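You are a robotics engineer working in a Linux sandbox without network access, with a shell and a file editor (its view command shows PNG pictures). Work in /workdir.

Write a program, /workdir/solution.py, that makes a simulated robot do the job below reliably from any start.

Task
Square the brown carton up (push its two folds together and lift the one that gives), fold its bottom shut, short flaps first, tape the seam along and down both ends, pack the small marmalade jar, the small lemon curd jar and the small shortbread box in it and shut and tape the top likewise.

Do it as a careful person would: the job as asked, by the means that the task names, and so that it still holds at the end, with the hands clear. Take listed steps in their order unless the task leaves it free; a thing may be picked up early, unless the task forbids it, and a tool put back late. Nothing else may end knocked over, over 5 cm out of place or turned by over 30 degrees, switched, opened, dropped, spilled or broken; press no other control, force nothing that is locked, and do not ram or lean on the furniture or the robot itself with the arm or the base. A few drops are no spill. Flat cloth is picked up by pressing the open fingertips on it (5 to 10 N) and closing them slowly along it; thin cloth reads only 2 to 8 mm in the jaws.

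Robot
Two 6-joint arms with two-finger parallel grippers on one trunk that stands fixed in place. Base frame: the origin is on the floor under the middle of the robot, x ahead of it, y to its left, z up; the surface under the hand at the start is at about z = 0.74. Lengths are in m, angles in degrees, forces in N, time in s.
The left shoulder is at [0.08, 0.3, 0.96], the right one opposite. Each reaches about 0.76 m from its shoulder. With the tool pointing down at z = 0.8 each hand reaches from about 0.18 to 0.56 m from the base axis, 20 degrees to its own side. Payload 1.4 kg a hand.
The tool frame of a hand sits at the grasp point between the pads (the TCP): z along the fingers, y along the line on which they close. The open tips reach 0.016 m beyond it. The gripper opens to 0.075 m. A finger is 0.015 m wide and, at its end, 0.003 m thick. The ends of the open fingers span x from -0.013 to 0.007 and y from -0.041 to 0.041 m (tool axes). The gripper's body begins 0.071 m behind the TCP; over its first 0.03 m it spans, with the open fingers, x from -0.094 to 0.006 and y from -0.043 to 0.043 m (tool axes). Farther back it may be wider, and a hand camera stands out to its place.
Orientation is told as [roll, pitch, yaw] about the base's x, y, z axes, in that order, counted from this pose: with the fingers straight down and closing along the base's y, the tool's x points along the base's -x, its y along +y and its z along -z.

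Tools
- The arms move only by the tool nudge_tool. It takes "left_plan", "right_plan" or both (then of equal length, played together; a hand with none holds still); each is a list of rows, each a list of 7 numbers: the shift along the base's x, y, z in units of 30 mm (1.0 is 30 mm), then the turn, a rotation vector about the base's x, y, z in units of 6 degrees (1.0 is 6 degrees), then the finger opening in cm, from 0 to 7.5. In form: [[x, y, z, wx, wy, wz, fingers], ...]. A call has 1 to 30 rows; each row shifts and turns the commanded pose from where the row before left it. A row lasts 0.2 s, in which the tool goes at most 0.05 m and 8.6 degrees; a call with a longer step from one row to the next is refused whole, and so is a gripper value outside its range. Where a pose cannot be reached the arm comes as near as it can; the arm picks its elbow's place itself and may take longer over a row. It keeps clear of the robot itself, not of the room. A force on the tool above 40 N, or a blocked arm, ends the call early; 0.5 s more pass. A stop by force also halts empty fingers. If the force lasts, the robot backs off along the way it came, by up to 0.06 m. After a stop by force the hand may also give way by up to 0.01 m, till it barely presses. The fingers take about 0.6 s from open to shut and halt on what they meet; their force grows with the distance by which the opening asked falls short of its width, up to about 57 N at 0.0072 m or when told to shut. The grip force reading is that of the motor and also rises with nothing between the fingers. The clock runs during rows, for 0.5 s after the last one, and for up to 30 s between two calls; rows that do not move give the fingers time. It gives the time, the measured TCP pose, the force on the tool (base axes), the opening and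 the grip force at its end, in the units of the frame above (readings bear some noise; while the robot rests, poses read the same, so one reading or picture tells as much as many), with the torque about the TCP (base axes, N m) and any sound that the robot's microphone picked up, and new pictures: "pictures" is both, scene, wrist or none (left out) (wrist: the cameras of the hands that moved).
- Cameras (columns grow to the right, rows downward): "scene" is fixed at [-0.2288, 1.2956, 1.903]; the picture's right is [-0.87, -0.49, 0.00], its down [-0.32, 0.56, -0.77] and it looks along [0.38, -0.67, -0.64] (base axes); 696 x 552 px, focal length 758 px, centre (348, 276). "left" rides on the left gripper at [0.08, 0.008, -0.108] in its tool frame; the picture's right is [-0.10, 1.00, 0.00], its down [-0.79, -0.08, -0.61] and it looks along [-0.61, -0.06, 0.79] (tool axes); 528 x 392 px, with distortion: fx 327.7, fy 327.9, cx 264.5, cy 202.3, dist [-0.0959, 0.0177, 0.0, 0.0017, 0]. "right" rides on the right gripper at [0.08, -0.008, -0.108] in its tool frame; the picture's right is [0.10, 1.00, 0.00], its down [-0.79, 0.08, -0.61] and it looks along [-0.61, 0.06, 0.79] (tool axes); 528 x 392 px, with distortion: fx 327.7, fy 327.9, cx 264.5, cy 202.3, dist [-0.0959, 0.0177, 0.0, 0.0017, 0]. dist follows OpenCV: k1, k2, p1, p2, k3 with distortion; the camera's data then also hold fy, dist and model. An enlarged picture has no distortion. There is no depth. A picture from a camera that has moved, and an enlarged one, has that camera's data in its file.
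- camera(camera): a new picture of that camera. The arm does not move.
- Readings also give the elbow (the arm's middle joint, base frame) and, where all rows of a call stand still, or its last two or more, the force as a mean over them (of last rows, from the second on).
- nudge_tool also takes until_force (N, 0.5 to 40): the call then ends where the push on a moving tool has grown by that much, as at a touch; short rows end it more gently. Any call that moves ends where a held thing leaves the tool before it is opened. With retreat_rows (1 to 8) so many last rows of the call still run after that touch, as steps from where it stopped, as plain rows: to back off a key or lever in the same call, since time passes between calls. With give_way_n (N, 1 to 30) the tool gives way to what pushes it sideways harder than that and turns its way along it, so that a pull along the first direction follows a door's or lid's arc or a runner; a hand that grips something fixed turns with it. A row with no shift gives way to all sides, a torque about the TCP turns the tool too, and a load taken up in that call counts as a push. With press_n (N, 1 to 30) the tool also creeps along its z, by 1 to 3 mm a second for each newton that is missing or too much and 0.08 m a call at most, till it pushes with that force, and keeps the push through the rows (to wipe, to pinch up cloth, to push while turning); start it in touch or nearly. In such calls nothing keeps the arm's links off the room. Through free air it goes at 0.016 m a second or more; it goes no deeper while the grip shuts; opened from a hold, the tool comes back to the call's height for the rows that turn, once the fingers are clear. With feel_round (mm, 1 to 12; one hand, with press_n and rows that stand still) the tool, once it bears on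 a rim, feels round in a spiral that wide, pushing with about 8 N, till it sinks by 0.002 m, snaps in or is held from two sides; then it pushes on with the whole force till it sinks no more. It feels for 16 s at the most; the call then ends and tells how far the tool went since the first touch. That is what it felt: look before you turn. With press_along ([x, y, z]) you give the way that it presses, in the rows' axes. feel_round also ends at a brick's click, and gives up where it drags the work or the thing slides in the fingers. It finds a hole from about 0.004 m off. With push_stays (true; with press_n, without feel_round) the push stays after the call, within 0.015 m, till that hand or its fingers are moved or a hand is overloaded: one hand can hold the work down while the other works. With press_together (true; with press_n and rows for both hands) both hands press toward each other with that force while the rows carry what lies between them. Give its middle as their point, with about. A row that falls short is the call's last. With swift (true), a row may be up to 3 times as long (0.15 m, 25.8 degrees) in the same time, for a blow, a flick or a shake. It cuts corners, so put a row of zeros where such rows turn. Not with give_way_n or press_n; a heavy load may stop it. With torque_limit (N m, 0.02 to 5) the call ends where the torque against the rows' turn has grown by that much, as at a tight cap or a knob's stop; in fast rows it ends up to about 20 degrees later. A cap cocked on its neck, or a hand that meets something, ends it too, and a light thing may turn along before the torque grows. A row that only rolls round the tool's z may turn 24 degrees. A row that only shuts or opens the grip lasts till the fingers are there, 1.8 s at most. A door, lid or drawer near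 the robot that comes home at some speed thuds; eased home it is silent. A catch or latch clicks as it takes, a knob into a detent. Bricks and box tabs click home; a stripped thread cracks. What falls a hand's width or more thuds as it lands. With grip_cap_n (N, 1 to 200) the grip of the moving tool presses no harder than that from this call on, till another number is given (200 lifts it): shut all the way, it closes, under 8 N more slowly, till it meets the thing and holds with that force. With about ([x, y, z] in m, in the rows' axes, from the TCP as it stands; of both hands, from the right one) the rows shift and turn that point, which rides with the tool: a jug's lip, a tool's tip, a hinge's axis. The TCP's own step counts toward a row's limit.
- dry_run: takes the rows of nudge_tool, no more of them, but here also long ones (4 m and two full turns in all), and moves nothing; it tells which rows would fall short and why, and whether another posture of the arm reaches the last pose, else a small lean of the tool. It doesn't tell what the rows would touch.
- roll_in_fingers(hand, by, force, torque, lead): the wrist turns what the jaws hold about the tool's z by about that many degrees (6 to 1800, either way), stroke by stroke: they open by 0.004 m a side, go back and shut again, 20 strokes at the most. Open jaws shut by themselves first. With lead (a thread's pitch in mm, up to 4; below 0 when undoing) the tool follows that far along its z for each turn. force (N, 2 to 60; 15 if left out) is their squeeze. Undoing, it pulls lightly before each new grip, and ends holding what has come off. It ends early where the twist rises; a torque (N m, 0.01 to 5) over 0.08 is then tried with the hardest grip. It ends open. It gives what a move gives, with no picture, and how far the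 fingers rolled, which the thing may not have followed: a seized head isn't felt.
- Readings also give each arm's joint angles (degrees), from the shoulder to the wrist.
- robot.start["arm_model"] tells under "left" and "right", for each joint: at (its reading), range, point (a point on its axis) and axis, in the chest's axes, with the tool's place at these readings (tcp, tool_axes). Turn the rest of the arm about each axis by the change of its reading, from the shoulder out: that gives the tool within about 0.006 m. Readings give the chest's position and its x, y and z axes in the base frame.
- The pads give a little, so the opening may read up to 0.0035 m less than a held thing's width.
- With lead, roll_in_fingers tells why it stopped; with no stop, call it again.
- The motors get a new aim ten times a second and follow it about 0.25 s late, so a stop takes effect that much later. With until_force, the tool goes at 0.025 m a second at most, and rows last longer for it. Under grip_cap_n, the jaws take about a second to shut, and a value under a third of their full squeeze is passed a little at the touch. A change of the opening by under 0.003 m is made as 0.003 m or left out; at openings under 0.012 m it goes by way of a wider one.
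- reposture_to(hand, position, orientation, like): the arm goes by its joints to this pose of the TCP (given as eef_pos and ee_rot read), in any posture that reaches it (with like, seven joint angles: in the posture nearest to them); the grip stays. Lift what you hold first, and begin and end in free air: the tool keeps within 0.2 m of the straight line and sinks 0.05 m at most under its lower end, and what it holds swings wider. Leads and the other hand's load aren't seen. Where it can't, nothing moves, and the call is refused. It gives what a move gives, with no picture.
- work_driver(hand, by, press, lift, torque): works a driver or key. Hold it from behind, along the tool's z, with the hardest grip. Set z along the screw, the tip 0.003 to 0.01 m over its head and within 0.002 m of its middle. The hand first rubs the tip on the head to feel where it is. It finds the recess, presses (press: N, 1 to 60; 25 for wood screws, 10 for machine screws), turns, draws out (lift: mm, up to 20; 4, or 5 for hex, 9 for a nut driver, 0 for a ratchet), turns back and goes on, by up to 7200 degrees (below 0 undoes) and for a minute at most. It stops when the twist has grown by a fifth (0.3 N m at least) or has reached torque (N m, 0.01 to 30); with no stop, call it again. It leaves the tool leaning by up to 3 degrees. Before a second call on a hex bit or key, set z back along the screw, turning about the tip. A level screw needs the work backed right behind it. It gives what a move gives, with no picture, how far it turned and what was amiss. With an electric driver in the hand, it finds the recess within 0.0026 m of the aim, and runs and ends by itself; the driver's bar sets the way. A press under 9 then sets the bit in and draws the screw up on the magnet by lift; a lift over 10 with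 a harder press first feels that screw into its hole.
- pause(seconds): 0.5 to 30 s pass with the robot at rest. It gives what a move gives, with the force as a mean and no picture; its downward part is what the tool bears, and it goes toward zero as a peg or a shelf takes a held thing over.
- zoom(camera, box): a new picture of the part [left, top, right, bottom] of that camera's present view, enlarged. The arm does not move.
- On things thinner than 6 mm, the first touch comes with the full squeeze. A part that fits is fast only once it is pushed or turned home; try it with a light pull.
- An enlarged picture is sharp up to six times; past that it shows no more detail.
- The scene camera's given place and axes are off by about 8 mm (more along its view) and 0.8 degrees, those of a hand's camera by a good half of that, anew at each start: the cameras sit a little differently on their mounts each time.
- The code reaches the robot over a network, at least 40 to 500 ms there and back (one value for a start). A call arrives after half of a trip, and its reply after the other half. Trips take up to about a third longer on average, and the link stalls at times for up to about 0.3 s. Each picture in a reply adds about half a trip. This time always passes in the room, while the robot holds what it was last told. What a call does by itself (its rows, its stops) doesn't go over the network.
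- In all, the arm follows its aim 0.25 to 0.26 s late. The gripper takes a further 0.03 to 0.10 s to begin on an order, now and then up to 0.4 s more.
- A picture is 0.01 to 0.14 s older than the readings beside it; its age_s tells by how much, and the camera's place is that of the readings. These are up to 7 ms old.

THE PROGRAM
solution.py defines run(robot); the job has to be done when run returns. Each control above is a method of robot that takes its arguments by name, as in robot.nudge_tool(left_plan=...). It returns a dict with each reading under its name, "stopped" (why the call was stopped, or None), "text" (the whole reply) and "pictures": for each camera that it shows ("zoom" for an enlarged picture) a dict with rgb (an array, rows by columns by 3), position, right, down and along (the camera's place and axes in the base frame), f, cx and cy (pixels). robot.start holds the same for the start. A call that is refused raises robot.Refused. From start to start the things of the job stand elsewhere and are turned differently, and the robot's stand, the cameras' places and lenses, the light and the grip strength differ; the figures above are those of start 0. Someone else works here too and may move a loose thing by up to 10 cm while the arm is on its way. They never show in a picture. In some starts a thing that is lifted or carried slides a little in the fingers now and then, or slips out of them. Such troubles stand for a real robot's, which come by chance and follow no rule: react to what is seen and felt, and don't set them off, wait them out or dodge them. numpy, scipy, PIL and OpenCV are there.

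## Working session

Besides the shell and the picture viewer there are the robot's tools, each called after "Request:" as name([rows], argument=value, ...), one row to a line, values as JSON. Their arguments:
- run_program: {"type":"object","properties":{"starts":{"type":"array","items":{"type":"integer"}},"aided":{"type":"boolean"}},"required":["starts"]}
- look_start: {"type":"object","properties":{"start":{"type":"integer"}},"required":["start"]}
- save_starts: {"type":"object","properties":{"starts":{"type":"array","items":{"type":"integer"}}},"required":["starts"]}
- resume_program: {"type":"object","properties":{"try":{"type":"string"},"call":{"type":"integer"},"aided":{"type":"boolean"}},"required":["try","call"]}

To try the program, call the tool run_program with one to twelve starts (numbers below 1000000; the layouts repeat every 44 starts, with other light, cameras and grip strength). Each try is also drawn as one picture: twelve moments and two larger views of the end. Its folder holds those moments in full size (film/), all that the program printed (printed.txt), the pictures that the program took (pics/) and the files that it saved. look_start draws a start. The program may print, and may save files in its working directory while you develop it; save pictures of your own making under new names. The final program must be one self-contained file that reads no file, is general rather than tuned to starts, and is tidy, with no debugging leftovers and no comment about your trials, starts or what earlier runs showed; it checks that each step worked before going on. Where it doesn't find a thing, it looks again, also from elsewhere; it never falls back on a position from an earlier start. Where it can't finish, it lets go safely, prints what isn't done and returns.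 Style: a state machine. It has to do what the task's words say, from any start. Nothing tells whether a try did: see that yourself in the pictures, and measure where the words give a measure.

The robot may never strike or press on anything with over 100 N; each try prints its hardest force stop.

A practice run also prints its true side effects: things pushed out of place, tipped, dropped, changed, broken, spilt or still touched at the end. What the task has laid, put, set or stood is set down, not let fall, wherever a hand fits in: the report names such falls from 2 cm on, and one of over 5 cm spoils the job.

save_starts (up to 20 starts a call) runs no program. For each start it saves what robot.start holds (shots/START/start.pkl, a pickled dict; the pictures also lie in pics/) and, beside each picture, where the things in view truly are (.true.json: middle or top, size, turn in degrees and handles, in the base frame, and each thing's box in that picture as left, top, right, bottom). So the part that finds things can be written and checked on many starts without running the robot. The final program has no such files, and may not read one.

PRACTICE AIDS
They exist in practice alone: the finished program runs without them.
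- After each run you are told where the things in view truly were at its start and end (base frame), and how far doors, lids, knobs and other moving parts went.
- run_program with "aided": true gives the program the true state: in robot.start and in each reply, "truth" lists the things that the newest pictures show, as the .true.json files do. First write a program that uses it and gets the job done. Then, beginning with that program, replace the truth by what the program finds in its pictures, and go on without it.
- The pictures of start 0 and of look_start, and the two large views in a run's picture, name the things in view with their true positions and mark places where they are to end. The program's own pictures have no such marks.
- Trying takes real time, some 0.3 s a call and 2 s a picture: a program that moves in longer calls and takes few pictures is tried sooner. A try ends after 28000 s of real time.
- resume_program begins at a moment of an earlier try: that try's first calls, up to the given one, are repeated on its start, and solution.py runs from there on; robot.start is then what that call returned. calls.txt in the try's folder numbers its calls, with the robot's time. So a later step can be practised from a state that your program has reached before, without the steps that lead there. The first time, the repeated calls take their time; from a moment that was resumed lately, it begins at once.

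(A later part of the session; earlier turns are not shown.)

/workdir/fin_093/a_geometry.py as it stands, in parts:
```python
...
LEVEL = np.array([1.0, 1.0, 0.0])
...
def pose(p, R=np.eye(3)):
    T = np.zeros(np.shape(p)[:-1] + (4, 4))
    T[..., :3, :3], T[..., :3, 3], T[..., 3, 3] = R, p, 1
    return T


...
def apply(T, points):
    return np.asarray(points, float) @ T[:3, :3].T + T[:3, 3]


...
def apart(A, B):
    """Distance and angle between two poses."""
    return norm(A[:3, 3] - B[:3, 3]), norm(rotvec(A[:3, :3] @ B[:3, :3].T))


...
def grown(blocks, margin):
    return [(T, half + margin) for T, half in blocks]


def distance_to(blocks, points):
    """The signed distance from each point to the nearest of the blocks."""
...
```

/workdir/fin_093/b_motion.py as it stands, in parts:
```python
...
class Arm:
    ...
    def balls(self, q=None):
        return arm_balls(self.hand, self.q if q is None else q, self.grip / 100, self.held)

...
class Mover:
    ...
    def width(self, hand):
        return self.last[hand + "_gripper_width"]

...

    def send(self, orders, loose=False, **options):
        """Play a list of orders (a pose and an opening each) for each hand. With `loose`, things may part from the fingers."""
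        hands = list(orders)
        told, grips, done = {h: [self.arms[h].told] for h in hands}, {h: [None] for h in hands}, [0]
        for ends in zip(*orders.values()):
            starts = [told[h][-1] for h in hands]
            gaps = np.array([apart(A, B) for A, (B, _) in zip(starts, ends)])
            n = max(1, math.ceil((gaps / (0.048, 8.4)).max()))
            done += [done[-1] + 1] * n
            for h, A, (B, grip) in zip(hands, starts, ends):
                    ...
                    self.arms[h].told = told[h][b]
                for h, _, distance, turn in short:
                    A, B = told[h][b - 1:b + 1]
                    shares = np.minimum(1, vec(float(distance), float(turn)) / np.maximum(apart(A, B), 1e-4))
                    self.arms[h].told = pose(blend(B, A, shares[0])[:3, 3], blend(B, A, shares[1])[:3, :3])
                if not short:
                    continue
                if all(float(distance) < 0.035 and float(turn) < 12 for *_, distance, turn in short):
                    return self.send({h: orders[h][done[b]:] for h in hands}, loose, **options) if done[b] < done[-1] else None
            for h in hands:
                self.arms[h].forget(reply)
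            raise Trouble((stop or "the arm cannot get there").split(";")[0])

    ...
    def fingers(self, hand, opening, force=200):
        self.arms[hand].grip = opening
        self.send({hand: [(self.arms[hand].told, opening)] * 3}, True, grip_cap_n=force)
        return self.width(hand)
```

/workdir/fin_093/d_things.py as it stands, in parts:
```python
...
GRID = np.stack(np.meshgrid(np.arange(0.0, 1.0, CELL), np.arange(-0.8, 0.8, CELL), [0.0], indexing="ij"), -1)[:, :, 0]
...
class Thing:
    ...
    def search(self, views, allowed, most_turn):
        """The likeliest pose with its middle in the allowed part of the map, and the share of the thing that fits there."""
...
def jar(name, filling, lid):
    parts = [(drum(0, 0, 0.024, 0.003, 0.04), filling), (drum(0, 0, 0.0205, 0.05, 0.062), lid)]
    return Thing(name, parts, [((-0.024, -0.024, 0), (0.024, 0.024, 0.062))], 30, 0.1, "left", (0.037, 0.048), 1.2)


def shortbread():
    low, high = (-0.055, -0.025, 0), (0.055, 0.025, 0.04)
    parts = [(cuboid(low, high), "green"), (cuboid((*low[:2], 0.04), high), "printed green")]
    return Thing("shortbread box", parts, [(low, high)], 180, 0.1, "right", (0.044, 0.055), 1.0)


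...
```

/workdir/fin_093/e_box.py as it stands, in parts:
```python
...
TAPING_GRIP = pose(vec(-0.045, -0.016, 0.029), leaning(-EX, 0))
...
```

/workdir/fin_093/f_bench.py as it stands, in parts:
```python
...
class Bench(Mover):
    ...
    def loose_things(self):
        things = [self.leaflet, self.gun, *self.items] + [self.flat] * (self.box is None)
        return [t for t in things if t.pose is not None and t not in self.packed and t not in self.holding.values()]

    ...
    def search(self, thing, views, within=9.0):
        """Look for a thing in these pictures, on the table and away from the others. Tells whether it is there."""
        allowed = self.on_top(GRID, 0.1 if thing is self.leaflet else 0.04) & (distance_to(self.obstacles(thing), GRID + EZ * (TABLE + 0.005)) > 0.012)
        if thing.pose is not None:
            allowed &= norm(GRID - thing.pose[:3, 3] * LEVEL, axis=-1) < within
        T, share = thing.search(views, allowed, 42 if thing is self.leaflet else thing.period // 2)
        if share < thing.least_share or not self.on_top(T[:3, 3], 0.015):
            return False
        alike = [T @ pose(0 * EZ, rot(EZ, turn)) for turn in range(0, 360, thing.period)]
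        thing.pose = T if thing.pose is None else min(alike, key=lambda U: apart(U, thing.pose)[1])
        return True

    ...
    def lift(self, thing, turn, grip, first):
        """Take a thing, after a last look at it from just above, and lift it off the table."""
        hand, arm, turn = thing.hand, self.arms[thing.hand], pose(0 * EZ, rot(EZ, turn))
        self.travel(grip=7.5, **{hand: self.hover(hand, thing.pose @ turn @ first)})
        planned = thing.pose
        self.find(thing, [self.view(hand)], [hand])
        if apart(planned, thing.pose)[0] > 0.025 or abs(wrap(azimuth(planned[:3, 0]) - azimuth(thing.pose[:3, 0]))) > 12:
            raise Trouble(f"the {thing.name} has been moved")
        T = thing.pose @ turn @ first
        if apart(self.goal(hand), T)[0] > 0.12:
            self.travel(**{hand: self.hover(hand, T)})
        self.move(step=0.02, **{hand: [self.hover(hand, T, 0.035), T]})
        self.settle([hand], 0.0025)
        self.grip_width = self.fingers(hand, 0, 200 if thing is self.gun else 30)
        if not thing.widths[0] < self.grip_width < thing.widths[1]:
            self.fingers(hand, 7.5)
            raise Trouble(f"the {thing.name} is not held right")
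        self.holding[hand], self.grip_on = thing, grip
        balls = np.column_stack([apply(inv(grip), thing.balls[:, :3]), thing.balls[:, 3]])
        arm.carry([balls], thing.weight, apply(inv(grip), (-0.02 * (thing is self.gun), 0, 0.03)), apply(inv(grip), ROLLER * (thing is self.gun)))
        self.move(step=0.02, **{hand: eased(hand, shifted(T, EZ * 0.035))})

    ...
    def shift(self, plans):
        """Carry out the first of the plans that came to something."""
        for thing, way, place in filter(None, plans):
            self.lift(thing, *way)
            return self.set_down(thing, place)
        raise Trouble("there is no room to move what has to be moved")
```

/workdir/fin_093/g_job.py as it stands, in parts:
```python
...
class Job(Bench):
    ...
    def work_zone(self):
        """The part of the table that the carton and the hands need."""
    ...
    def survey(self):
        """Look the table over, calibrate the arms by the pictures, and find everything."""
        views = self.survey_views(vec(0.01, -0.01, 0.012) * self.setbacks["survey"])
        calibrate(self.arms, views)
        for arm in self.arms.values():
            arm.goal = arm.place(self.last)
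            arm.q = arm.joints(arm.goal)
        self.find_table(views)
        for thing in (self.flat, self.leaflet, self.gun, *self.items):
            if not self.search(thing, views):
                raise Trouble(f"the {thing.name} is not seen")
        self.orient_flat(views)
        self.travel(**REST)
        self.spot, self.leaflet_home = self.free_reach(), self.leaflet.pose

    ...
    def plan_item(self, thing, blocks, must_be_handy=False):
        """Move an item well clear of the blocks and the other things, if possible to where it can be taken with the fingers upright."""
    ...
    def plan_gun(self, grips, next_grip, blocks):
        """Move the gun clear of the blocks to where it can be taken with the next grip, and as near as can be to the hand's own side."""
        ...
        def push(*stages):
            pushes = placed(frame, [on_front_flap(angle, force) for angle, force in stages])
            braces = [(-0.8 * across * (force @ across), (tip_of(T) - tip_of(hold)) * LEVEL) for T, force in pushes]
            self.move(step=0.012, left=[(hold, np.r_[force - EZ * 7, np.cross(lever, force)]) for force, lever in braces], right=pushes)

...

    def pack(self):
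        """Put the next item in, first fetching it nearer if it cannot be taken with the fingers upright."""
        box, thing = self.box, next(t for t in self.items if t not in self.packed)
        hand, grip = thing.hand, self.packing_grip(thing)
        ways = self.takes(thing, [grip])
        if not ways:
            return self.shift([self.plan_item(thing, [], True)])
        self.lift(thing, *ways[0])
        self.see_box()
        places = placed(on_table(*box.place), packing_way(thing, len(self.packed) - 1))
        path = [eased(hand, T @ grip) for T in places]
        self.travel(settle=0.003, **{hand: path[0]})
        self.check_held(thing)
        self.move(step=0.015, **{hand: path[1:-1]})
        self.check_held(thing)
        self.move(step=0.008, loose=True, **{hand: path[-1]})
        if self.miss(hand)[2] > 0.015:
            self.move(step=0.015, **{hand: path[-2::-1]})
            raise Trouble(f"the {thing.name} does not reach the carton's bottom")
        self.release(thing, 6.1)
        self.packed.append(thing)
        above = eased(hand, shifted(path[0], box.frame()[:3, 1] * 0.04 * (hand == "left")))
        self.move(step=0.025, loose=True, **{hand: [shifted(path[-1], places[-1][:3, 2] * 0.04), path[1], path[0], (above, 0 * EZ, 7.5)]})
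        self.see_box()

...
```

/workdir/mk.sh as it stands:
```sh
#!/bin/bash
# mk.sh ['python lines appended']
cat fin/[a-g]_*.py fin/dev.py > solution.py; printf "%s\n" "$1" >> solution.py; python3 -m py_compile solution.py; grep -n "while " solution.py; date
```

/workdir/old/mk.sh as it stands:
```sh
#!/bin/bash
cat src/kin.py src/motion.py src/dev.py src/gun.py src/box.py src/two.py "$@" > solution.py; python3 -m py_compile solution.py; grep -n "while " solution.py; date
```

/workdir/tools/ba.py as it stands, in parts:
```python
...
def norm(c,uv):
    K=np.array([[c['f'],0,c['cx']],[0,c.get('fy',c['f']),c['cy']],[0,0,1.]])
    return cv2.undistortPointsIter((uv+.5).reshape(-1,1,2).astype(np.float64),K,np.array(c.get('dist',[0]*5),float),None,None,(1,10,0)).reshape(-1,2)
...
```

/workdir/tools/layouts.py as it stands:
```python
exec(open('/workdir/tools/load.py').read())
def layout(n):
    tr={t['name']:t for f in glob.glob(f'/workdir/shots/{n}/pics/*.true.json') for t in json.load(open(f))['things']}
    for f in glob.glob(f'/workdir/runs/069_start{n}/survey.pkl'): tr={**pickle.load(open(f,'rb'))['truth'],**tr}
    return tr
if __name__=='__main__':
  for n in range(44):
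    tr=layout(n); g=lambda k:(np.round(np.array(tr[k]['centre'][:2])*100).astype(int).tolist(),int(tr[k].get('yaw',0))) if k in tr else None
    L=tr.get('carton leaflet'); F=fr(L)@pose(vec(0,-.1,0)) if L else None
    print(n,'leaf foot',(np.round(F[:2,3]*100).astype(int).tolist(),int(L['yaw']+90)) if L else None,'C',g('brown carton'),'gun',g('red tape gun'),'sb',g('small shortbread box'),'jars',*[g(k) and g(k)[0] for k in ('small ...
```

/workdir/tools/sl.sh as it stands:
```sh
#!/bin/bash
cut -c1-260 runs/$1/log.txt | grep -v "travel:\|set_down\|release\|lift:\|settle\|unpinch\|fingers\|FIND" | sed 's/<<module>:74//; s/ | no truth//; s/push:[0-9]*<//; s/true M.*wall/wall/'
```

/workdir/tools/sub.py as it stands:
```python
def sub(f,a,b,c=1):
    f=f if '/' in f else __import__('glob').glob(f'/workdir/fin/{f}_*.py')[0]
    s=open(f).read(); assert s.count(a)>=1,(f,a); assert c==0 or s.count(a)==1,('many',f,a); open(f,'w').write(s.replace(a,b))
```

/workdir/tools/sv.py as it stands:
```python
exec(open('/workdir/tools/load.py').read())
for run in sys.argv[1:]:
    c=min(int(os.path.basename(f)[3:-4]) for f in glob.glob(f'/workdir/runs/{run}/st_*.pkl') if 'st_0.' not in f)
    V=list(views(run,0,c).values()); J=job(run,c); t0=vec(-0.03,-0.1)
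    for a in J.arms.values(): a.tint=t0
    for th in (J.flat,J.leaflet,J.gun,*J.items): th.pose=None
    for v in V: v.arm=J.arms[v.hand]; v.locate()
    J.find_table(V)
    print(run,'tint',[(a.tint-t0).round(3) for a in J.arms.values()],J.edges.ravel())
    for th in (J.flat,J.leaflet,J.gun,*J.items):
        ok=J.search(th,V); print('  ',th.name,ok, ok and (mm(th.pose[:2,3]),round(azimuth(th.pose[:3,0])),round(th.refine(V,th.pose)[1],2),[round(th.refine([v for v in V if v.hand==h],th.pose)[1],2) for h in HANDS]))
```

```bash
cd /workdir && python3 - <<'E'
exec(open('/workdir/tools/sub.py').read())
sub('b','''    def send(self, orders, loose=False, **options):
        """Play a list of orders (a pose and an opening each) for each hand. With `loose`, things may part from the fingers."""''','''    def send(self, orders, loose=False, last=False, **options):
        """Play a list of orders (a pose and an opening each) for each hand. With `loose`, things may part from the fingers.

        A hand that pushes on purpose may be reported as blocked; it goes on, as one does that is parted from a thing."""''')
sub('b','''                parted, stopped_in = "left the tool" in stop, re.search(r"row (\\d+)", stop)
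                if parted and idle:
                    self.send(idle, True)
                if parted and loose and not any(self.arms[h].held and self.width(h) < 0.01 for h in hands):
                    at = min(total, a + int(stopped_in[1]) + 1) if stopped_in else b
                    return self.send({h: list(zip(told[h][at:], grips[h][at:])) for h in hands}, at < total, **options)
''','''                parted, stopped_in = "left the tool" in stop, re.search(r"row (\\d+)", stop)
                stalled = "was blocked;" in stop and any(self.arms[h].push.any() for h in hands)
                if (parted or stalled) and idle and not last:
                    self.send(idle, True, True)
                if stalled or parted and loose and not any(self.arms[h].held and self.width(h) < 0.01 for h in hands):
                    at = min(total, a + int(stopped_in[1]) + 1) if stopped_in else b
                    return None if last else self.send({h: list(zip(told[h][at:], grips[h][at:])) for h in hands}, loose, at == total, **options)
''')
sub('b','''hands}, loose, **options) if done[b]''','''hands}, loose, last, **options) if done[b]''')
sub('f','''        if thing.pose is not None:
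            allowed &= norm(GRID - thing.pose[:3, 3] * LEVEL, axis=-1) < within
''','''        if thing is self.leaflet:
            allowed &= GRID[..., 0] > self.flat.pose[0, 3] + 0.05
        if thing.pose is not None:
            allowed &= norm(GRID - thing.pose[:3, 3] * LEVEL, axis=-1) < within
''')
sub('g','''        for thing in (self.flat, self.leaflet, self.gun, *self.items):
            if not self.search(thing, views):''','''        things = (self.flat, self.leaflet, self.gun, *self.items)
        for thing in things:
            thing.pose = None
        for thing in things:
            if not self.search(thing, views):''')
sub('f','''        self.grip_width = self.fingers(hand, 0, 200 if thing is self.gun else 30)
        if not''','''        squeeze = 200 if thing is self.gun else 30
        self.grip_width = self.fingers(hand, 0, squeeze)
        if thing.widths[1] - 0.006 < self.grip_width < 0.065 and thing is not self.gun:
            self.fingers(hand, 100 * self.grip_width + 0.9)
            self.grip_width = self.fingers(hand, 0, squeeze)
        if not''')
sub('d','''30, 0.1, "left", (0.037, 0.048), 1.2)''','''30, 0.1, "left", (0.037, 0.051), 1.2)''')
sub('d','''"right", (0.044, 0.055), 1.0)''','''"right", (0.044, 0.058), 1.0)''')
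sub('g','''            return self.shift([self.plan_item(thing, [], True)])
''','''            return self.shift(self.plans_to_free(thing))
''')
sub('g','''    def pack(self):''','''    def plans_to_free(self, thing):
        """Ways to get at an item: fetch it nearer, or move its neighbours away."""
        yield self.plan_item(thing, [], True)
        blocks = grown(thing.blocks(), 0.06)
        for other in sorted(self.loose_things(), key=lambda t: apart(t.pose, thing.pose)[0]):
            if other is self.gun and distance_to(blocks, apply(other.pose, other.balls[:, :3])).min() < 0.04:
                yield self.plan_gun([TAPING_GRIP], TAPING_GRIP, blocks + self.work_zone())
            elif other in self.items and other is not thing:
                yield self.plan_item(other, blocks)

    def pack(self):''')
E
sed -n '/^def grown/,/^$/p' fin/*.py; sed -n '/def work_zone/,/^$/p;/def in_the_way/,/^$/p' fin/g_job.py; timeout 100 python3 tools/sv.py 094_start51; tools/sl.sh 094_start65 | sed -n '/fold_right/,/take_gun/p' | head -60 | cut -c1-150
```

```text
def grown(blocks, margin):
    return [(T, half + margin) for T, half in blocks]

    def work_zone(self):
        """The part of the table that the carton and the hands need."""
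        x = self.folding_place()[0]
        blocks = [block(on_table(x, 0), (-0.3, -0.26, -0.1), (0.18, 0.31, 0.3))]
        if self.box is None:
            now, goal = self.flat_place(), self.squaring_place()
            for share in np.linspace(0, 1, 9):
                blocks.append(block(on_table(*(now + share * wrap(goal - now))), (-0.2, -0.14, -0.1), (0.2, 0.14, 0.3)))
        return blocks

    def in_the_way(self, thing):
        return (distance_to(self.work_zone(), apply(thing.pose, thing.balls[:, :3])) - thing.balls[:, 3]).min() < 0

094_start51 tint [array([-0.011,  0.041]), array([-0.006,  0.044])] [ 0.25  -0.635  0.935  0.64 ]
   carton True (array([476,  31]), 81, 0.89, [0.91, 0.89])
   leaflet True (array([679, 158]), -14, 0.67, [0.73, 0.56])
   tape gun True (array([ 554, -405]), 14, 0.81, [0.81, 0.8])
   shortbread box True (array([ 445, -218]), -28, 0.74, [0.77, 0.65])
   lemon curd jar True (array([422, 377]), 0, 0.49, [0.65, 0.22])
   marmalade jar True (array([419, 273]), 0, 0.82, [0.84, 0.61])
== c117 t183 real304 fold_right
   c120 t188 fold_right:1689 L[-4, -2, -8] a2 f[9, 3, -2] w50 
   c122 t190 fold_right:1694 L[2, -2, -7] a1 f[8, 2, 3] w3 
  BOX c123 exp[369, 8][-87, 1, 90, 0, 3, 0] est[365, 8][-88, 0, 90, 3, 4, 0]  sc[0.97] 1s
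   c127 t197 fold_right:1701 R[2, -4, -5] a1 f[-6, -4, 2] w0 
   c128 t200 fold_right:1702 L[1, 0, -6] a2 f[0, 3, 10] w3 
   c129 t202 fold_right:1703 R[1, 3, 3] a1 f[4, 4, 3] w0 
   c130 t204 fold_right:1709 L[-6, -2, -7] a3 f[-1, -1, 1] w3 
   c131 t206 fold_right:1710 L[-5, -5, -7] a3 f[1, 3, 9] w3 
  BOX c133 exp[385, -50][-70, 0, 90, 88, 4, 40] est[372, -55][-71, -1, 90, 92, 4, 46]  sc[0.96] 6s
== c133 t208 real347 fold_long
   c135 t213 fold_front:1729 L[-3, -4, -9] a2 f[4, 3, 9] w3 R[0, 0, 2] a0 f[-11, -5, 2] w0 
   c136 t215 fold_front:1733 L[3, 2, -10] a2 f[1, -1, 5] w3 R[-30, -17, -37] a9 f[-2, 0, 6] w0 
!! TROUBLE fold_long the front flap does not go down ['fold_long:1741', 'fold_front:1735']
   c140 t224 put_by:1980<let_go:1963 L[4, -3, 8] a3 f[4, -5, -2] w30 
== c141 t229 real385 take_stock
  BOX c144 exp[372, -55][-71, -1, 90, 92, 4, 46] est[375, -46][-64, 2, 90, 81, 17, 24]  sc[0.93] 4s
== c144 t232 real389 fold_right
   c147 t238 fold_right:1689 L[-2, -1, 1] a1 f[-5, 6, 2] w50 
   c149 t242 fold_right:1694 L[5, 0, 6] a3 f[-6, -3, 2] w2 
  BOX c151 exp[370, 0][-85, 2, 90, 81, 17, 0] est[370, 11][-88, -2, 90, 65, 19, 3]  sc[0.96] 3s
   c155 t252 fold_right:1701 R[-2, -2, 19] a1 f[-9, -11, 12] w0 
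   c156 t255 fold_right:1702 L[15, 21, 8] a6 f[3, 18, 14] w6 
   c157 t257 fold_right:1703 R[0, 4, 5] a0 f[3, 4, 3] w0 
   c158 t259 fold_right:1709 L[-2, 0, 0] a1 f[-1, 0, 2] w3 
   c159 t261 fold_right:1710 L[-3, -3, 0] a1 f[1, 1, 9] w2 
  BOX c161 exp[385, -50][-70, -2, 90, 88, 19, 40] est[380, -50][-73, -3, 90, 89, 11, 45]  sc[0.97] 6s
== c161 t263 real440 fold_long
   c164 t268 fold_front:1729 L[-2, -4, -1] a1 f[3, 0, 9] w3 R[1, 2, 3] a1 f[-12, -3, 1] w0 
   c165 t270 fold_front:1733 L[-1, -1, -2] a1 f[0, 0, 11] w2 R[-1, 1, -2] a2 f[-2, 2, 11] w0 
   c166 t271 fold_long:1743 L[2, -2, 3] a1 f[0, -3, -4] w2 
   c169 t275 fold_long:1745 L[2, -3, 6] a1 f[6, -4, -2] w30 
   c171 t279 fold_long:1748 L[2, 0, 0] a0 f[2, 2, 4] w46 
  TOUCH [ 7. -3.  2.  0.  0.  0.  0. -3.]
   c173 t282 fold_long:1755 L[-2, 1, -4] a1 f[4, -1, 15] w46 R[8, 0, -2] a2 f[-1, -1, 8] w0 
   c174 t284 fold_long:1758 R[5, -2, -2] a1 f[2, 2, -5] w0 
   c175 t286 fold_long:1759 L[3, 1, -4] a1 f[-2, 2, 10] w46 
  BOX c177 exp[387, -53][-70, -3, 90, 89, 90, 90] est[381, -47][-72, -2, 90, 57, 90, 89]  sc[0.96] 4s
   c180 t295 true_up:1773<fold_long:1765 L[3, 1, -3] a1 f[0, 0, 12] w46 R[-5, 3, 1] a1 f[-4, -4, -1] w24 
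   c181 t296 true_up:1774<fold_long:1765 R[4, 0, -6] a1 f[2, 1, -4] w24 
  BOX c183 exp[381, -47][-72, -2, 90, 57, 90, 89] est[381, -47][-72, -3, 90, 66, 89, 88]  sc[0.97] 4s
== c183 t299 real504 take_gun
== c388 t672 real990 fold_right
   c390 t678 fold_right:1689 L[-6, -3, 1] a1 f[1, 2, 3] w50 
   c392 t680 fold_right:1694 L[1, -3, 1] a1 f[-2, 3, 9] w2 
   c393 t681 lean_out:1621<fold_right:1696 L[1, -1, 0] a0 f[-8, 1, 6] w2 
  BOX c394 exp[385, -9][-84, 5, 88, 2, 4, 0] est[381, -2][-84, 0, 90, 0, 4, 0]  sc[0.9] 1s
   c398 t688 fold_right:1701 R[1, -6, -4] a1 f[-6, -3, 3] w0 
   c399 t692 fold_right:1702 L[-3, -5, -2] a1 f[-1, 2, 12] w3 
   c400 t694 fold_right:1703 R[-1, 4, 2] a1 f[5, 4, 1] w0 
   c401 t696 fold_right:1712 L[-5, -4, -2] a2 f[2, 3, 9] w2 
  BOX c403 exp[385, -50][-70, 0, 90, 88, 4, 40] est[376, -39][-73, 0, 90, 93, 2, 46]  sc[0.97] 5s
== c403 t698 real1027 fold_long
   c406 t704 fold_front:1729 L[-7, -5, -3] a2 f[2, 4, 11] w3 R[-1, -2, 0] a1 f[-13, -5, 2] w0 
   c407 t706 fold_front:1733 L[-6, -4, -3] a2 f[1, 2, 6] w3 R[-5, 3, -5] a2 f[-1, 0, 13] w0 
   c408 t707 fold_long:1743 L[-2, -3, 2] a1 f[-2, 1, -3] w2 
   c411 t711 fold_long:1745 L[2, -2, 0] a1 f[3, -4, -4] w30 
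   c413 t715 fold_long:1748 L[-4, 1, -3] a1 f[0, 3, 3] w46 
  TOUCH [ 1. -2.  1.  0.  0.  0.  0.  0.]
   c416 t719 fold_long:1755 L[-7, 0, -6] a2 f[3, -1, 15] w46 R[1, 1, -5] a1 f[1, 2, 9] w0 
```

```bash
cd /workdir && timeout 200 python3 tools/fj.py 25 2>&1 | tail -4 | cut -c1-250; rm -rf fin_095 && cp -r fin fin_095 && ./mk.sh 'LIMIT=2000; MAX_TROUBLE=7'
```

```text
== start 25
Done.
25 spot 0.67 t 886 calls 365 pics 97 cpu 18 
888:    It is TALL while it stands on its unfolded top flaps and LOW once its bottom is shut. Lying, it has its back wall uppermost.
1808:        """Lay a strip up the right end and along the seam while the left hand holds the carton, and cut it beyond the left end."""
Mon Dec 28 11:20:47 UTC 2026
```

Request:
run_program(starts=[83,92,100,113])

```text
start 83: the program ran to its end; ended at 229 s after 162 calls; force stops 0; side effects: none; picture: runs/095_start83/film.png
truly, at the start (base frame, m): brown carton middle [0.4, 0.142, 0.742], turned -80.0 degrees; small marmalade jar middle [0.564, 0.276, 0.771], turned -147.0 degrees; brown carton inside top [0.361, 0.135, 0.813], turned -80.0 degrees; small lemon curd jar middle [0.572, 0.383, 0.771], turned -107.0 degrees; small shortbread box middle [0.393, -0.169, 0.76], turned 167.0 degrees; brown carton back bottom flap middle [0.344, -0.01, 0.751], turned to 0.0 degrees (shut 90.0, open 0.0); brown carton left bottom flap middle [0.318, 0.158, 0.748], turned to 0.0 degrees (shut 90.0, open 0.0); brown carton left wall middle [0.394, 0.172, 0.748], turned to 2.0 degrees (shut 90.0, open 0.0); brown carton front bottom flap middle [0.32, 0.128, 0.742], turned to 0.0 degrees (shut 90.0, open 0.0); brown carton back wall middle [0.424, 0.005, 0.751], turned to 178.0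 degrees (shut 90.0, open 0.0); brown carton left top flap middle [0.471, 0.185, 0.748], turned to 0.0 degrees (shut 90.0, open 0.0); brown carton front top flap middle [0.48, 0.156, 0.742], turned to 0.0 degrees (shut 90.0, open 0.0); brown carton back top flap middle [0.504, 0.019, 0.751], turned to 0.0 degrees (shut 90.0, open 0.0); red tape gun middle [0.529, -0.348, 0.769], turned 26.0 degrees
truly, at the end (base frame, m): small marmalade jar middle [0.564, 0.276, 0.771], turned -147.0 degrees; small lemon curd jar middle [0.572, 0.383, 0.771], turned -107.0 degrees; small shortbread box middle [0.393, -0.169, 0.76], turned 167.0 degrees; brown carton left bottom flap middle [0.318, 0.158, 0.748], turned to 0.0 degrees (shut 90.0, open 0.0); red tape gun middle [0.529, -0.348, 0.769], turned 26.0 degrees; brown carton front bottom flap middle [0.32, 0.128, 0.742], turned to 0.0 degrees (shut 90.0, open 0.0); brown carton left top flap middle [0.471, 0.185, 0.748], turned to 0.0 degrees (shut 90.0, open 0.0); brown carton front top flap middle [0.48, 0.156, 0.742], turned to 0.0 degrees (shut 90.0, open 0.0); brown carton right bottom flap middle [0.353, -0.039, 0.744], turned to -0.0 degrees (shut 90.0, open 0.0)
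truly, parts that move: brown carton back bottom flap turns from 90 (shut) to 0 (open) degrees: 0 at the start, 0 to 0 on the way, 0 at the end; brown carton left bottom flap turns from 90 (shut) to 0 (open) degrees: 0 at the start, 0 to 0 on the way, 0 at the end; brown carton left wall turns from 90 (shut) to 0 (open) degrees: 2 at the start, 2 to 2 on the way, 2 at the end; brown carton front bottom flap turns from 90 (shut) to 0 (open) degrees: 0 at the start, 0 to 0 on the way, 0 at the end; brown carton back wall turns from 90 (shut) to 0 (open) degrees: 178 at the start, 178 to 178 on the way, 178 at the end; brown carton left top flap turns from 90 (shut) to 0 (open) degrees: 0 at the start, 0 to 0 on the way, 0 at the end; brown carton front top flap turns from 90 (shut) to 0 (open) degrees: 0 at the start, 0 to 0 on the way, 0 at the end; brown carton back top flap turns from 90 (shut) to 0 (open) degrees: 0 at the start, 0 to 0 on the way, 0 at the end
survey: the lemon curd jar is not seen
survey: the lemon curd jar is not seen
survey: the lemon curd jar is not seen
survey: the lemon curd jar is not seen
survey: the lemon curd jar is not seen
Not done: square the carton up; shut and tape the bottom; pack the shortbread box; pack the lemon curd jar; pack the marmalade jar; shut and tape the top

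start 92: the program ran to its end; ended at 485 s after 270 calls; force stops 0; side effects: none; picture: runs/095_start92/film.png
truly, at the start (base frame, m): brown carton middle [0.432, 0.148, 0.742], turned -120.0 degrees; small marmalade jar middle [0.59, 0.251, 0.771], turned 116.0 degrees; brown carton inside top [0.397, 0.168, 0.813], turned -120.0 degrees; small lemon curd jar middle [0.446, 0.413, 0.771], turned 69.0 degrees; small shortbread box middle [0.34, -0.199, 0.76], turned 159.0 degrees; brown carton right bottom flap middle [0.28, 0.039, 0.744], turned to -0.0 degrees (shut 90.0, open 0.0); brown carton right wall middle [0.347, 0.0, 0.744], turned to 2.0 degrees (shut 90.0, open 0.0); brown carton back wall middle [0.362, 0.027, 0.751], turned to 178.0 degrees (shut 90.0, open 0.0); brown carton back bottom flap middle [0.291, 0.067, 0.751], turned to 0.0 degrees (shut 90.0, open 0.0); brown carton right top flap middle [0.414, -0.038, 0.744], turned to -0.0 degrees (shut 90.0, open 0.0); brown carton back top flap middle [0.432, -0.014, 0.751], turned to 0.0 degrees (shut 90.0, open 0.0); brown carton left bottom flap middle [0.379, 0.213, 0.748], turned to 0.0 degrees (shut 90.0, open 0.0); brown carton front bottom flap middle [0.361, 0.189, 0.742], turned to 0.0 degrees (shut 90.0, open 0.0); brown carton left wall middle [0.447, 0.174, 0.748], turned to 2.0 degrees (shut 90.0, open 0.0); brown carton front top flap middle [0.502, 0.108, 0.742], turned to 0.0 degrees (shut 90.0, open 0.0); brown carton left top flap middle [0.514, 0.136, 0.748], turned to 0.0 degrees (shut 90.0, open 0.0)
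truly, at the end (base frame, m): brown carton middle [0.328, -0.065, 0.856], turned -59.0 degrees; small marmalade jar middle [0.59, 0.251, 0.771], turned 116.0 degrees; brown carton inside top [0.39, -0.029, 0.896], turned -59.0 degrees; small lemon curd jar middle [0.446, 0.413, 0.771], turned 69.0 degrees; small shortbread box middle [0.497, -0.459, 0.76], turned 91.0 degrees; red tape gun middle [0.374, -0.411, 0.769], turned 71.0 degrees; brown carton front bottom flap middle [0.333, -0.062, 0.937], turned to 8.9 degrees (shut 90.0, open 0.0); brown carton right wall middle [0.442, -0.115, 0.856], turned to 90.5 degrees (shut 90.0, open 0.0); brown carton right bottom flap middle [0.423, -0.085, 0.904], turned to 81.4 degrees (shut 90.0, open 0.0); brown carton left wall middle [0.338, 0.06, 0.856], turned to 90.5 degrees (shut 90.0, open 0.0); brown carton right top flap middle [0.442, -0.116, 0.779], turned to -0.0 degrees (shut 90.0, open 0.0); brown carton front top flap middle [0.328, -0.065, 0.775], turned to 0.6 degrees (shut 90.0, open 0.0); brown carton left bottom flap middle [0.356, 0.029, 0.895], turned to 95.3 degrees (shut 90.0, open 0.0); brown carton left top flap middle [0.338, 0.06, 0.779], turned to 0.0 degrees (shut 90.0, open 0.0); brown carton back bottom flap middle [0.438, 0.002, 0.935], turned to 24.0 degrees (shut 90.0, open 0.0); brown carton back wall middle [0.451, 0.009, 0.856], turned to 89.5 degrees (shut 90.0, open 0.0)
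truly, parts that move: brown carton right bottom flap turns from 90 (shut) to 0 (open) degrees: -0 at the start, -0 to 115.8 on the way, 81.4 at the end; brown carton right wall turns from 90 (shut) to 0 (open) degrees: 2 at the start, 2 to 92.8 on the way, 90.5 at the end; brown carton back wall turns from 90 (shut) to 0 (open) degrees: 178 at the start, 45 to 178 on the way, 89.5 at the end; brown carton back bottom flap turns from 90 (shut) to 0 (open) degrees: 0 at the start, -18.2 to 50.1 on the way, 24 at the end; brown carton right top flap turns from 90 (shut) to 0 (open) degrees: -0 at the start, -0 to -0 on the way, -0 at the end; brown carton back top flap turns from 90 (shut) to 0 (open) degrees: 0 at the start, -2.7 to 7.7 on the way, 0.8 at the end; brown carton left bottom flap turns from 90 (shut) to 0 (open) degrees: 0 at the start, 0 to 169.4 on the way, 95.3 at the end; brown carton front bottom flap turns from 90 (shut) to 0 (open) degrees: 0 at the start, -5.1 to 23.1 on the way, 8.9 at the end
crease_left: the left flap springs back
fold_long: the front flap does not go down
fold_long: the front flap does not go down
fold_long: the front flap does not go down
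fold_long: the front flap does not go down
fold_long: the front flap does not go down
Not done: shut and tape the bottom; pack the shortbread box; pack the lemon curd jar; pack the marmalade jar; shut and tape the top; put the tape gun back

start 100: the program crashed; ended at 941 s after 507 calls; force stops 0; side effects: gr carton back top is still touched; gr carton front top is still touched; gr tape gun is still touched; picture: runs/095_start100/film.png
truly, at the start (base frame, m): brown carton middle [0.393, 0.183, 0.742], turned -102.0 degrees; small marmalade jar middle [0.415, 0.424, 0.771], turned 104.0 degrees; brown carton inside top [0.354, 0.191, 0.813], turned -102.0 degrees; small lemon curd jar middle [0.696, 0.32, 0.771], turned -48.0 degrees; small shortbread box middle [0.445, -0.199, 0.76], turned 0.0 degrees; brown carton back bottom flap middle [0.285, 0.063, 0.751], turned to 0.0 degrees (shut 90.0, open 0.0); brown carton right bottom flap middle [0.283, 0.033, 0.744], turned to -0.0 degrees (shut 90.0, open 0.0); brown carton back wall middle [0.365, 0.046, 0.751], turned to 178.0 degrees (shut 90.0, open 0.0); brown carton right wall middle [0.358, 0.017, 0.744], turned to 2.0 degrees (shut 90.0, open 0.0); brown carton left bottom flap middle [0.323, 0.229, 0.748], turned to 0.0 degrees (shut 90.0, open 0.0); brown carton right top flap middle [0.434, 0.001, 0.744], turned to -0.0 degrees (shut 90.0, open 0.0); brown carton back top flap middle [0.444, 0.03, 0.751], turned to 0.0 degrees (shut 90.0, open 0.0); brown carton left wall middle [0.399, 0.213, 0.748], turned to 2.0 degrees (shut 90.0, open 0.0); brown carton front bottom flap middle [0.313, 0.2, 0.742], turned to 0.0 degrees (shut 90.0, open 0.0); brown carton left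 top flap middle [0.475, 0.197, 0.748], turned to 0.0 degrees (shut 90.0, open 0.0); brown carton front top flap middle [0.473, 0.167, 0.742], turned to 0.0 degrees (shut 90.0, open 0.0)
truly, at the end (base frame, m): brown carton middle [0.309, -0.066, 0.787], turned 109.0 degrees; brown carton right top flap middle [0.356, 0.017, 0.829], turned to 90.3 degrees (shut 90.0, open 0.0); brown carton right wall middle [0.346, 0.051, 0.787], turned to 91.9 degrees (shut 90.0, open 0.0); red tape gun middle [0.434, -0.221, 0.931], turned -45.0 degrees; brown carton front top flap middle [0.343, -0.055, 0.833], turned to 90.3 degrees (shut 90.0, open 0.0); brown carton back top flap middle [0.413, -0.036, 0.833], turned to 90.3 degrees (shut 90.0, open 0.0); brown carton back wall middle [0.447, -0.025, 0.787], turned to 88.1 degrees (shut 90.0, open 0.0); brown carton left wall middle [0.41, -0.142, 0.787], turned to 91.9 degrees (shut 90.0, open 0.0); carton leaflet middle [0.728, -0.001, 0.873], turned -76.0 degrees
truly, parts that move: brown carton back bottom flap turns from 90 (shut) to 0 (open) degrees: 0 at the start, -14.7 to 90.4 on the way, 90 at the end; brown carton right bottom flap turns from 90 (shut) to 0 (open) degrees: -0 at the start, -0 to 109.9 on the way, 89.7 at the end; brown carton back wall turns from 90 (shut) to 0 (open) degrees: 178 at the start, 45 to 178 on the way, 88.1 at the end; brown carton right wall turns from 90 (shut) to 0 (open) degrees: 2 at the start, 2 to 135 on the way, 91.9 at the end; brown carton left bottom flap turns from 90 (shut) to 0 (open) degrees: 0 at the start, 0 to 169.9 on the way, 89.7 at the end; brown carton right top flap turns from 90 (shut) to 0 (open) degrees: -0 at the start, -0 to 169 on the way, 90.3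 at the end; brown carton back top flap turns from 90 (shut) to 0 (open) degrees: 0 at the start, -12.9 to 90.3 on the way, 90.3 at the end; brown carton left wall turns from 90 (shut) to 0 (open) degrees: 2 at the start, 2 to 135 on the way, 91.9 at the end
survey: the lemon curd jar is not seen
tape: the tape has not taken on the carton's top
tape: the tape has not taken on the carton's end
Timeout (0:33:20)!
Thread 0x00007f5f96af2780 (most recent call first):
  File "solution.py", line 2033 in g
  File "solution.py", line 489 in send
  File "solution.py", line 2054 in send
  File "solution.py", line 576 in settle
  File "solution.py", line 1818 in tape
  File "solution.py", line 1330 in run
  File "solution.py", line 2111 in run
  File "<frozen runpy>", line 88 in _run_code
  File "<frozen runpy>", line 203 in _run_module_as_main

start 113: the program ran to its end; ended at 830 s after 455 calls; force stops 1, the hardest at 40 N; side effects: gr marmalade is still touched; picture: runs/095_start113/film.png
truly, at the start (base frame, m): brown carton middle [0.41, -0.03, 0.742], turned -90.0 degrees; small marmalade jar middle [0.587, 0.06, 0.771], turned 61.0 degrees; brown carton inside top [0.37, -0.03, 0.813], turned -90.0 degrees; small lemon curd jar middle [0.494, 0.149, 0.771], turned -113.0 degrees; small shortbread box middle [0.355, -0.333, 0.76], turned -170.0 degrees; brown carton back bottom flap middle [0.329, -0.17, 0.751], turned to 0.0 degrees (shut 90.0, open 0.0); brown carton back wall middle [0.41, -0.17, 0.751], turned to 178.0 degrees (shut 90.0, open 0.0); brown carton back top flap middle [0.491, -0.17, 0.751], turned to 0.0 degrees (shut 90.0, open 0.0); brown carton front bottom flap middle [0.329, -0.03, 0.742], turned to 0.0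 degrees (shut 90.0, open 0.0); brown carton left bottom flap middle [0.333, 0.0, 0.748], turned to 0.0 degrees (shut 90.0, open 0.0); brown carton left wall middle [0.41, 0.0, 0.748], turned to 2.0 degrees (shut 90.0, open 0.0); brown carton front top flap middle [0.491, -0.03, 0.742], turned to 0.0 degrees (shut 90.0, open 0.0); brown carton left top flap middle [0.487, 0.0, 0.748], turned to 0.0 degrees (shut 90.0, open 0.0); red tape gun middle [0.409, -0.481, 0.769], turned 10.0 degrees; carton leaflet middle [0.769, -0.1, 0.873], turned -90.0 degrees
truly, at the end (base frame, m): brown carton middle [0.314, 0.0, 0.787], turned 95.0 degrees; small marmalade jar middle [0.381, 0.029, 0.965], turned 101.0 degrees; small lemon curd jar middle [0.366, 0.069, 0.773], turned 4.0 degrees; small shortbread box middle [0.41, -0.038, 0.767], turned -95.0 degrees; brown carton front top flap middle [0.31, 0.0, 0.868], turned to -7.7 degrees (shut 90.0, open 0.0); brown carton right top flap middle [0.378, 0.105, 0.865], turned to -1.1 degrees (shut 90.0, open 0.0); brown carton back top flap middle [0.458, 0.006, 0.869], turned to 0.2 degrees (shut 90.0, open 0.0); brown carton left top flap middle [0.395, -0.099, 0.865], turned to -1.1 degrees (shut 90.0, open 0.0); brown carton right wall middle [0.378, 0.105, 0.787], turned to 92.3 degrees (shut 90.0, open 0.0); brown carton back wall middle [0.458, 0.006, 0.787], turned to 87.7 degrees (shut 90.0, open 0.0); brown carton left wall middle [0.395, -0.098, 0.787], turned to 92.3 degrees (shut 90.0, open 0.0); brown carton right bottom flap middle [0.379, 0.069, 0.745], turned to 89.7 degrees (shut 90.0, open 0.0); brown carton front bottom flap middle [0.35, 0.003, 0.742], turned to 90.0 degrees (shut 90.0, open 0.0); brown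 carton left bottom flap middle [0.393, -0.063, 0.745], turned to 89.7 degrees (shut 90.0, open 0.0)
truly, parts that move: brown carton back bottom flap turns from 90 (shut) to 0 (open) degrees: 0 at the start, -16 to 90.3 on the way, 90 at the end; brown carton back wall turns from 90 (shut) to 0 (open) degrees: 178 at the start, 45 to 178 on the way, 87.7 at the end; brown carton back top flap turns from 90 (shut) to 0 (open) degrees: 0 at the start, -4.1 to 7.6 on the way, 0.2 at the end; brown carton front bottom flap turns from 90 (shut) to 0 (open) degrees: 0 at the start, -1.5 to 90.4 on the way, 90 at the end; brown carton left bottom flap turns from 90 (shut) to 0 (open) degrees: 0 at the start, 0 to 167.7 on the way, 89.7 at the end; brown carton left wall turns from 90 (shut) to 0 (open) degrees: 2 at the start, 2 to 135 on the way, 92.3 at the end; brown carton front top flap turns from 90 (shut) to 0 (open) degrees: 0 at the start, -14.3 to 7.6 on the way, -7.7 at the end; brown carton left top flap turns from 90 (shut) to 0 (open) degrees: 0 at the start, -1.2 to 0.1 on the way, -1.1 at the end
make_room: the shortbread box has been moved
fold_long: the front flap does not go down
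steer: stopped in row 2 (left hand): the force on the tool passed its limit at 40 N (the readings are from after the stop)
pack: the marmalade jar does not reach the carton's bottom
pack: the marmalade jar does not reach the carton's bottom
pack: the marmalade jar has been moved
pack: the marmalade jar does not reach the carton's bottom
stopped in pack
```

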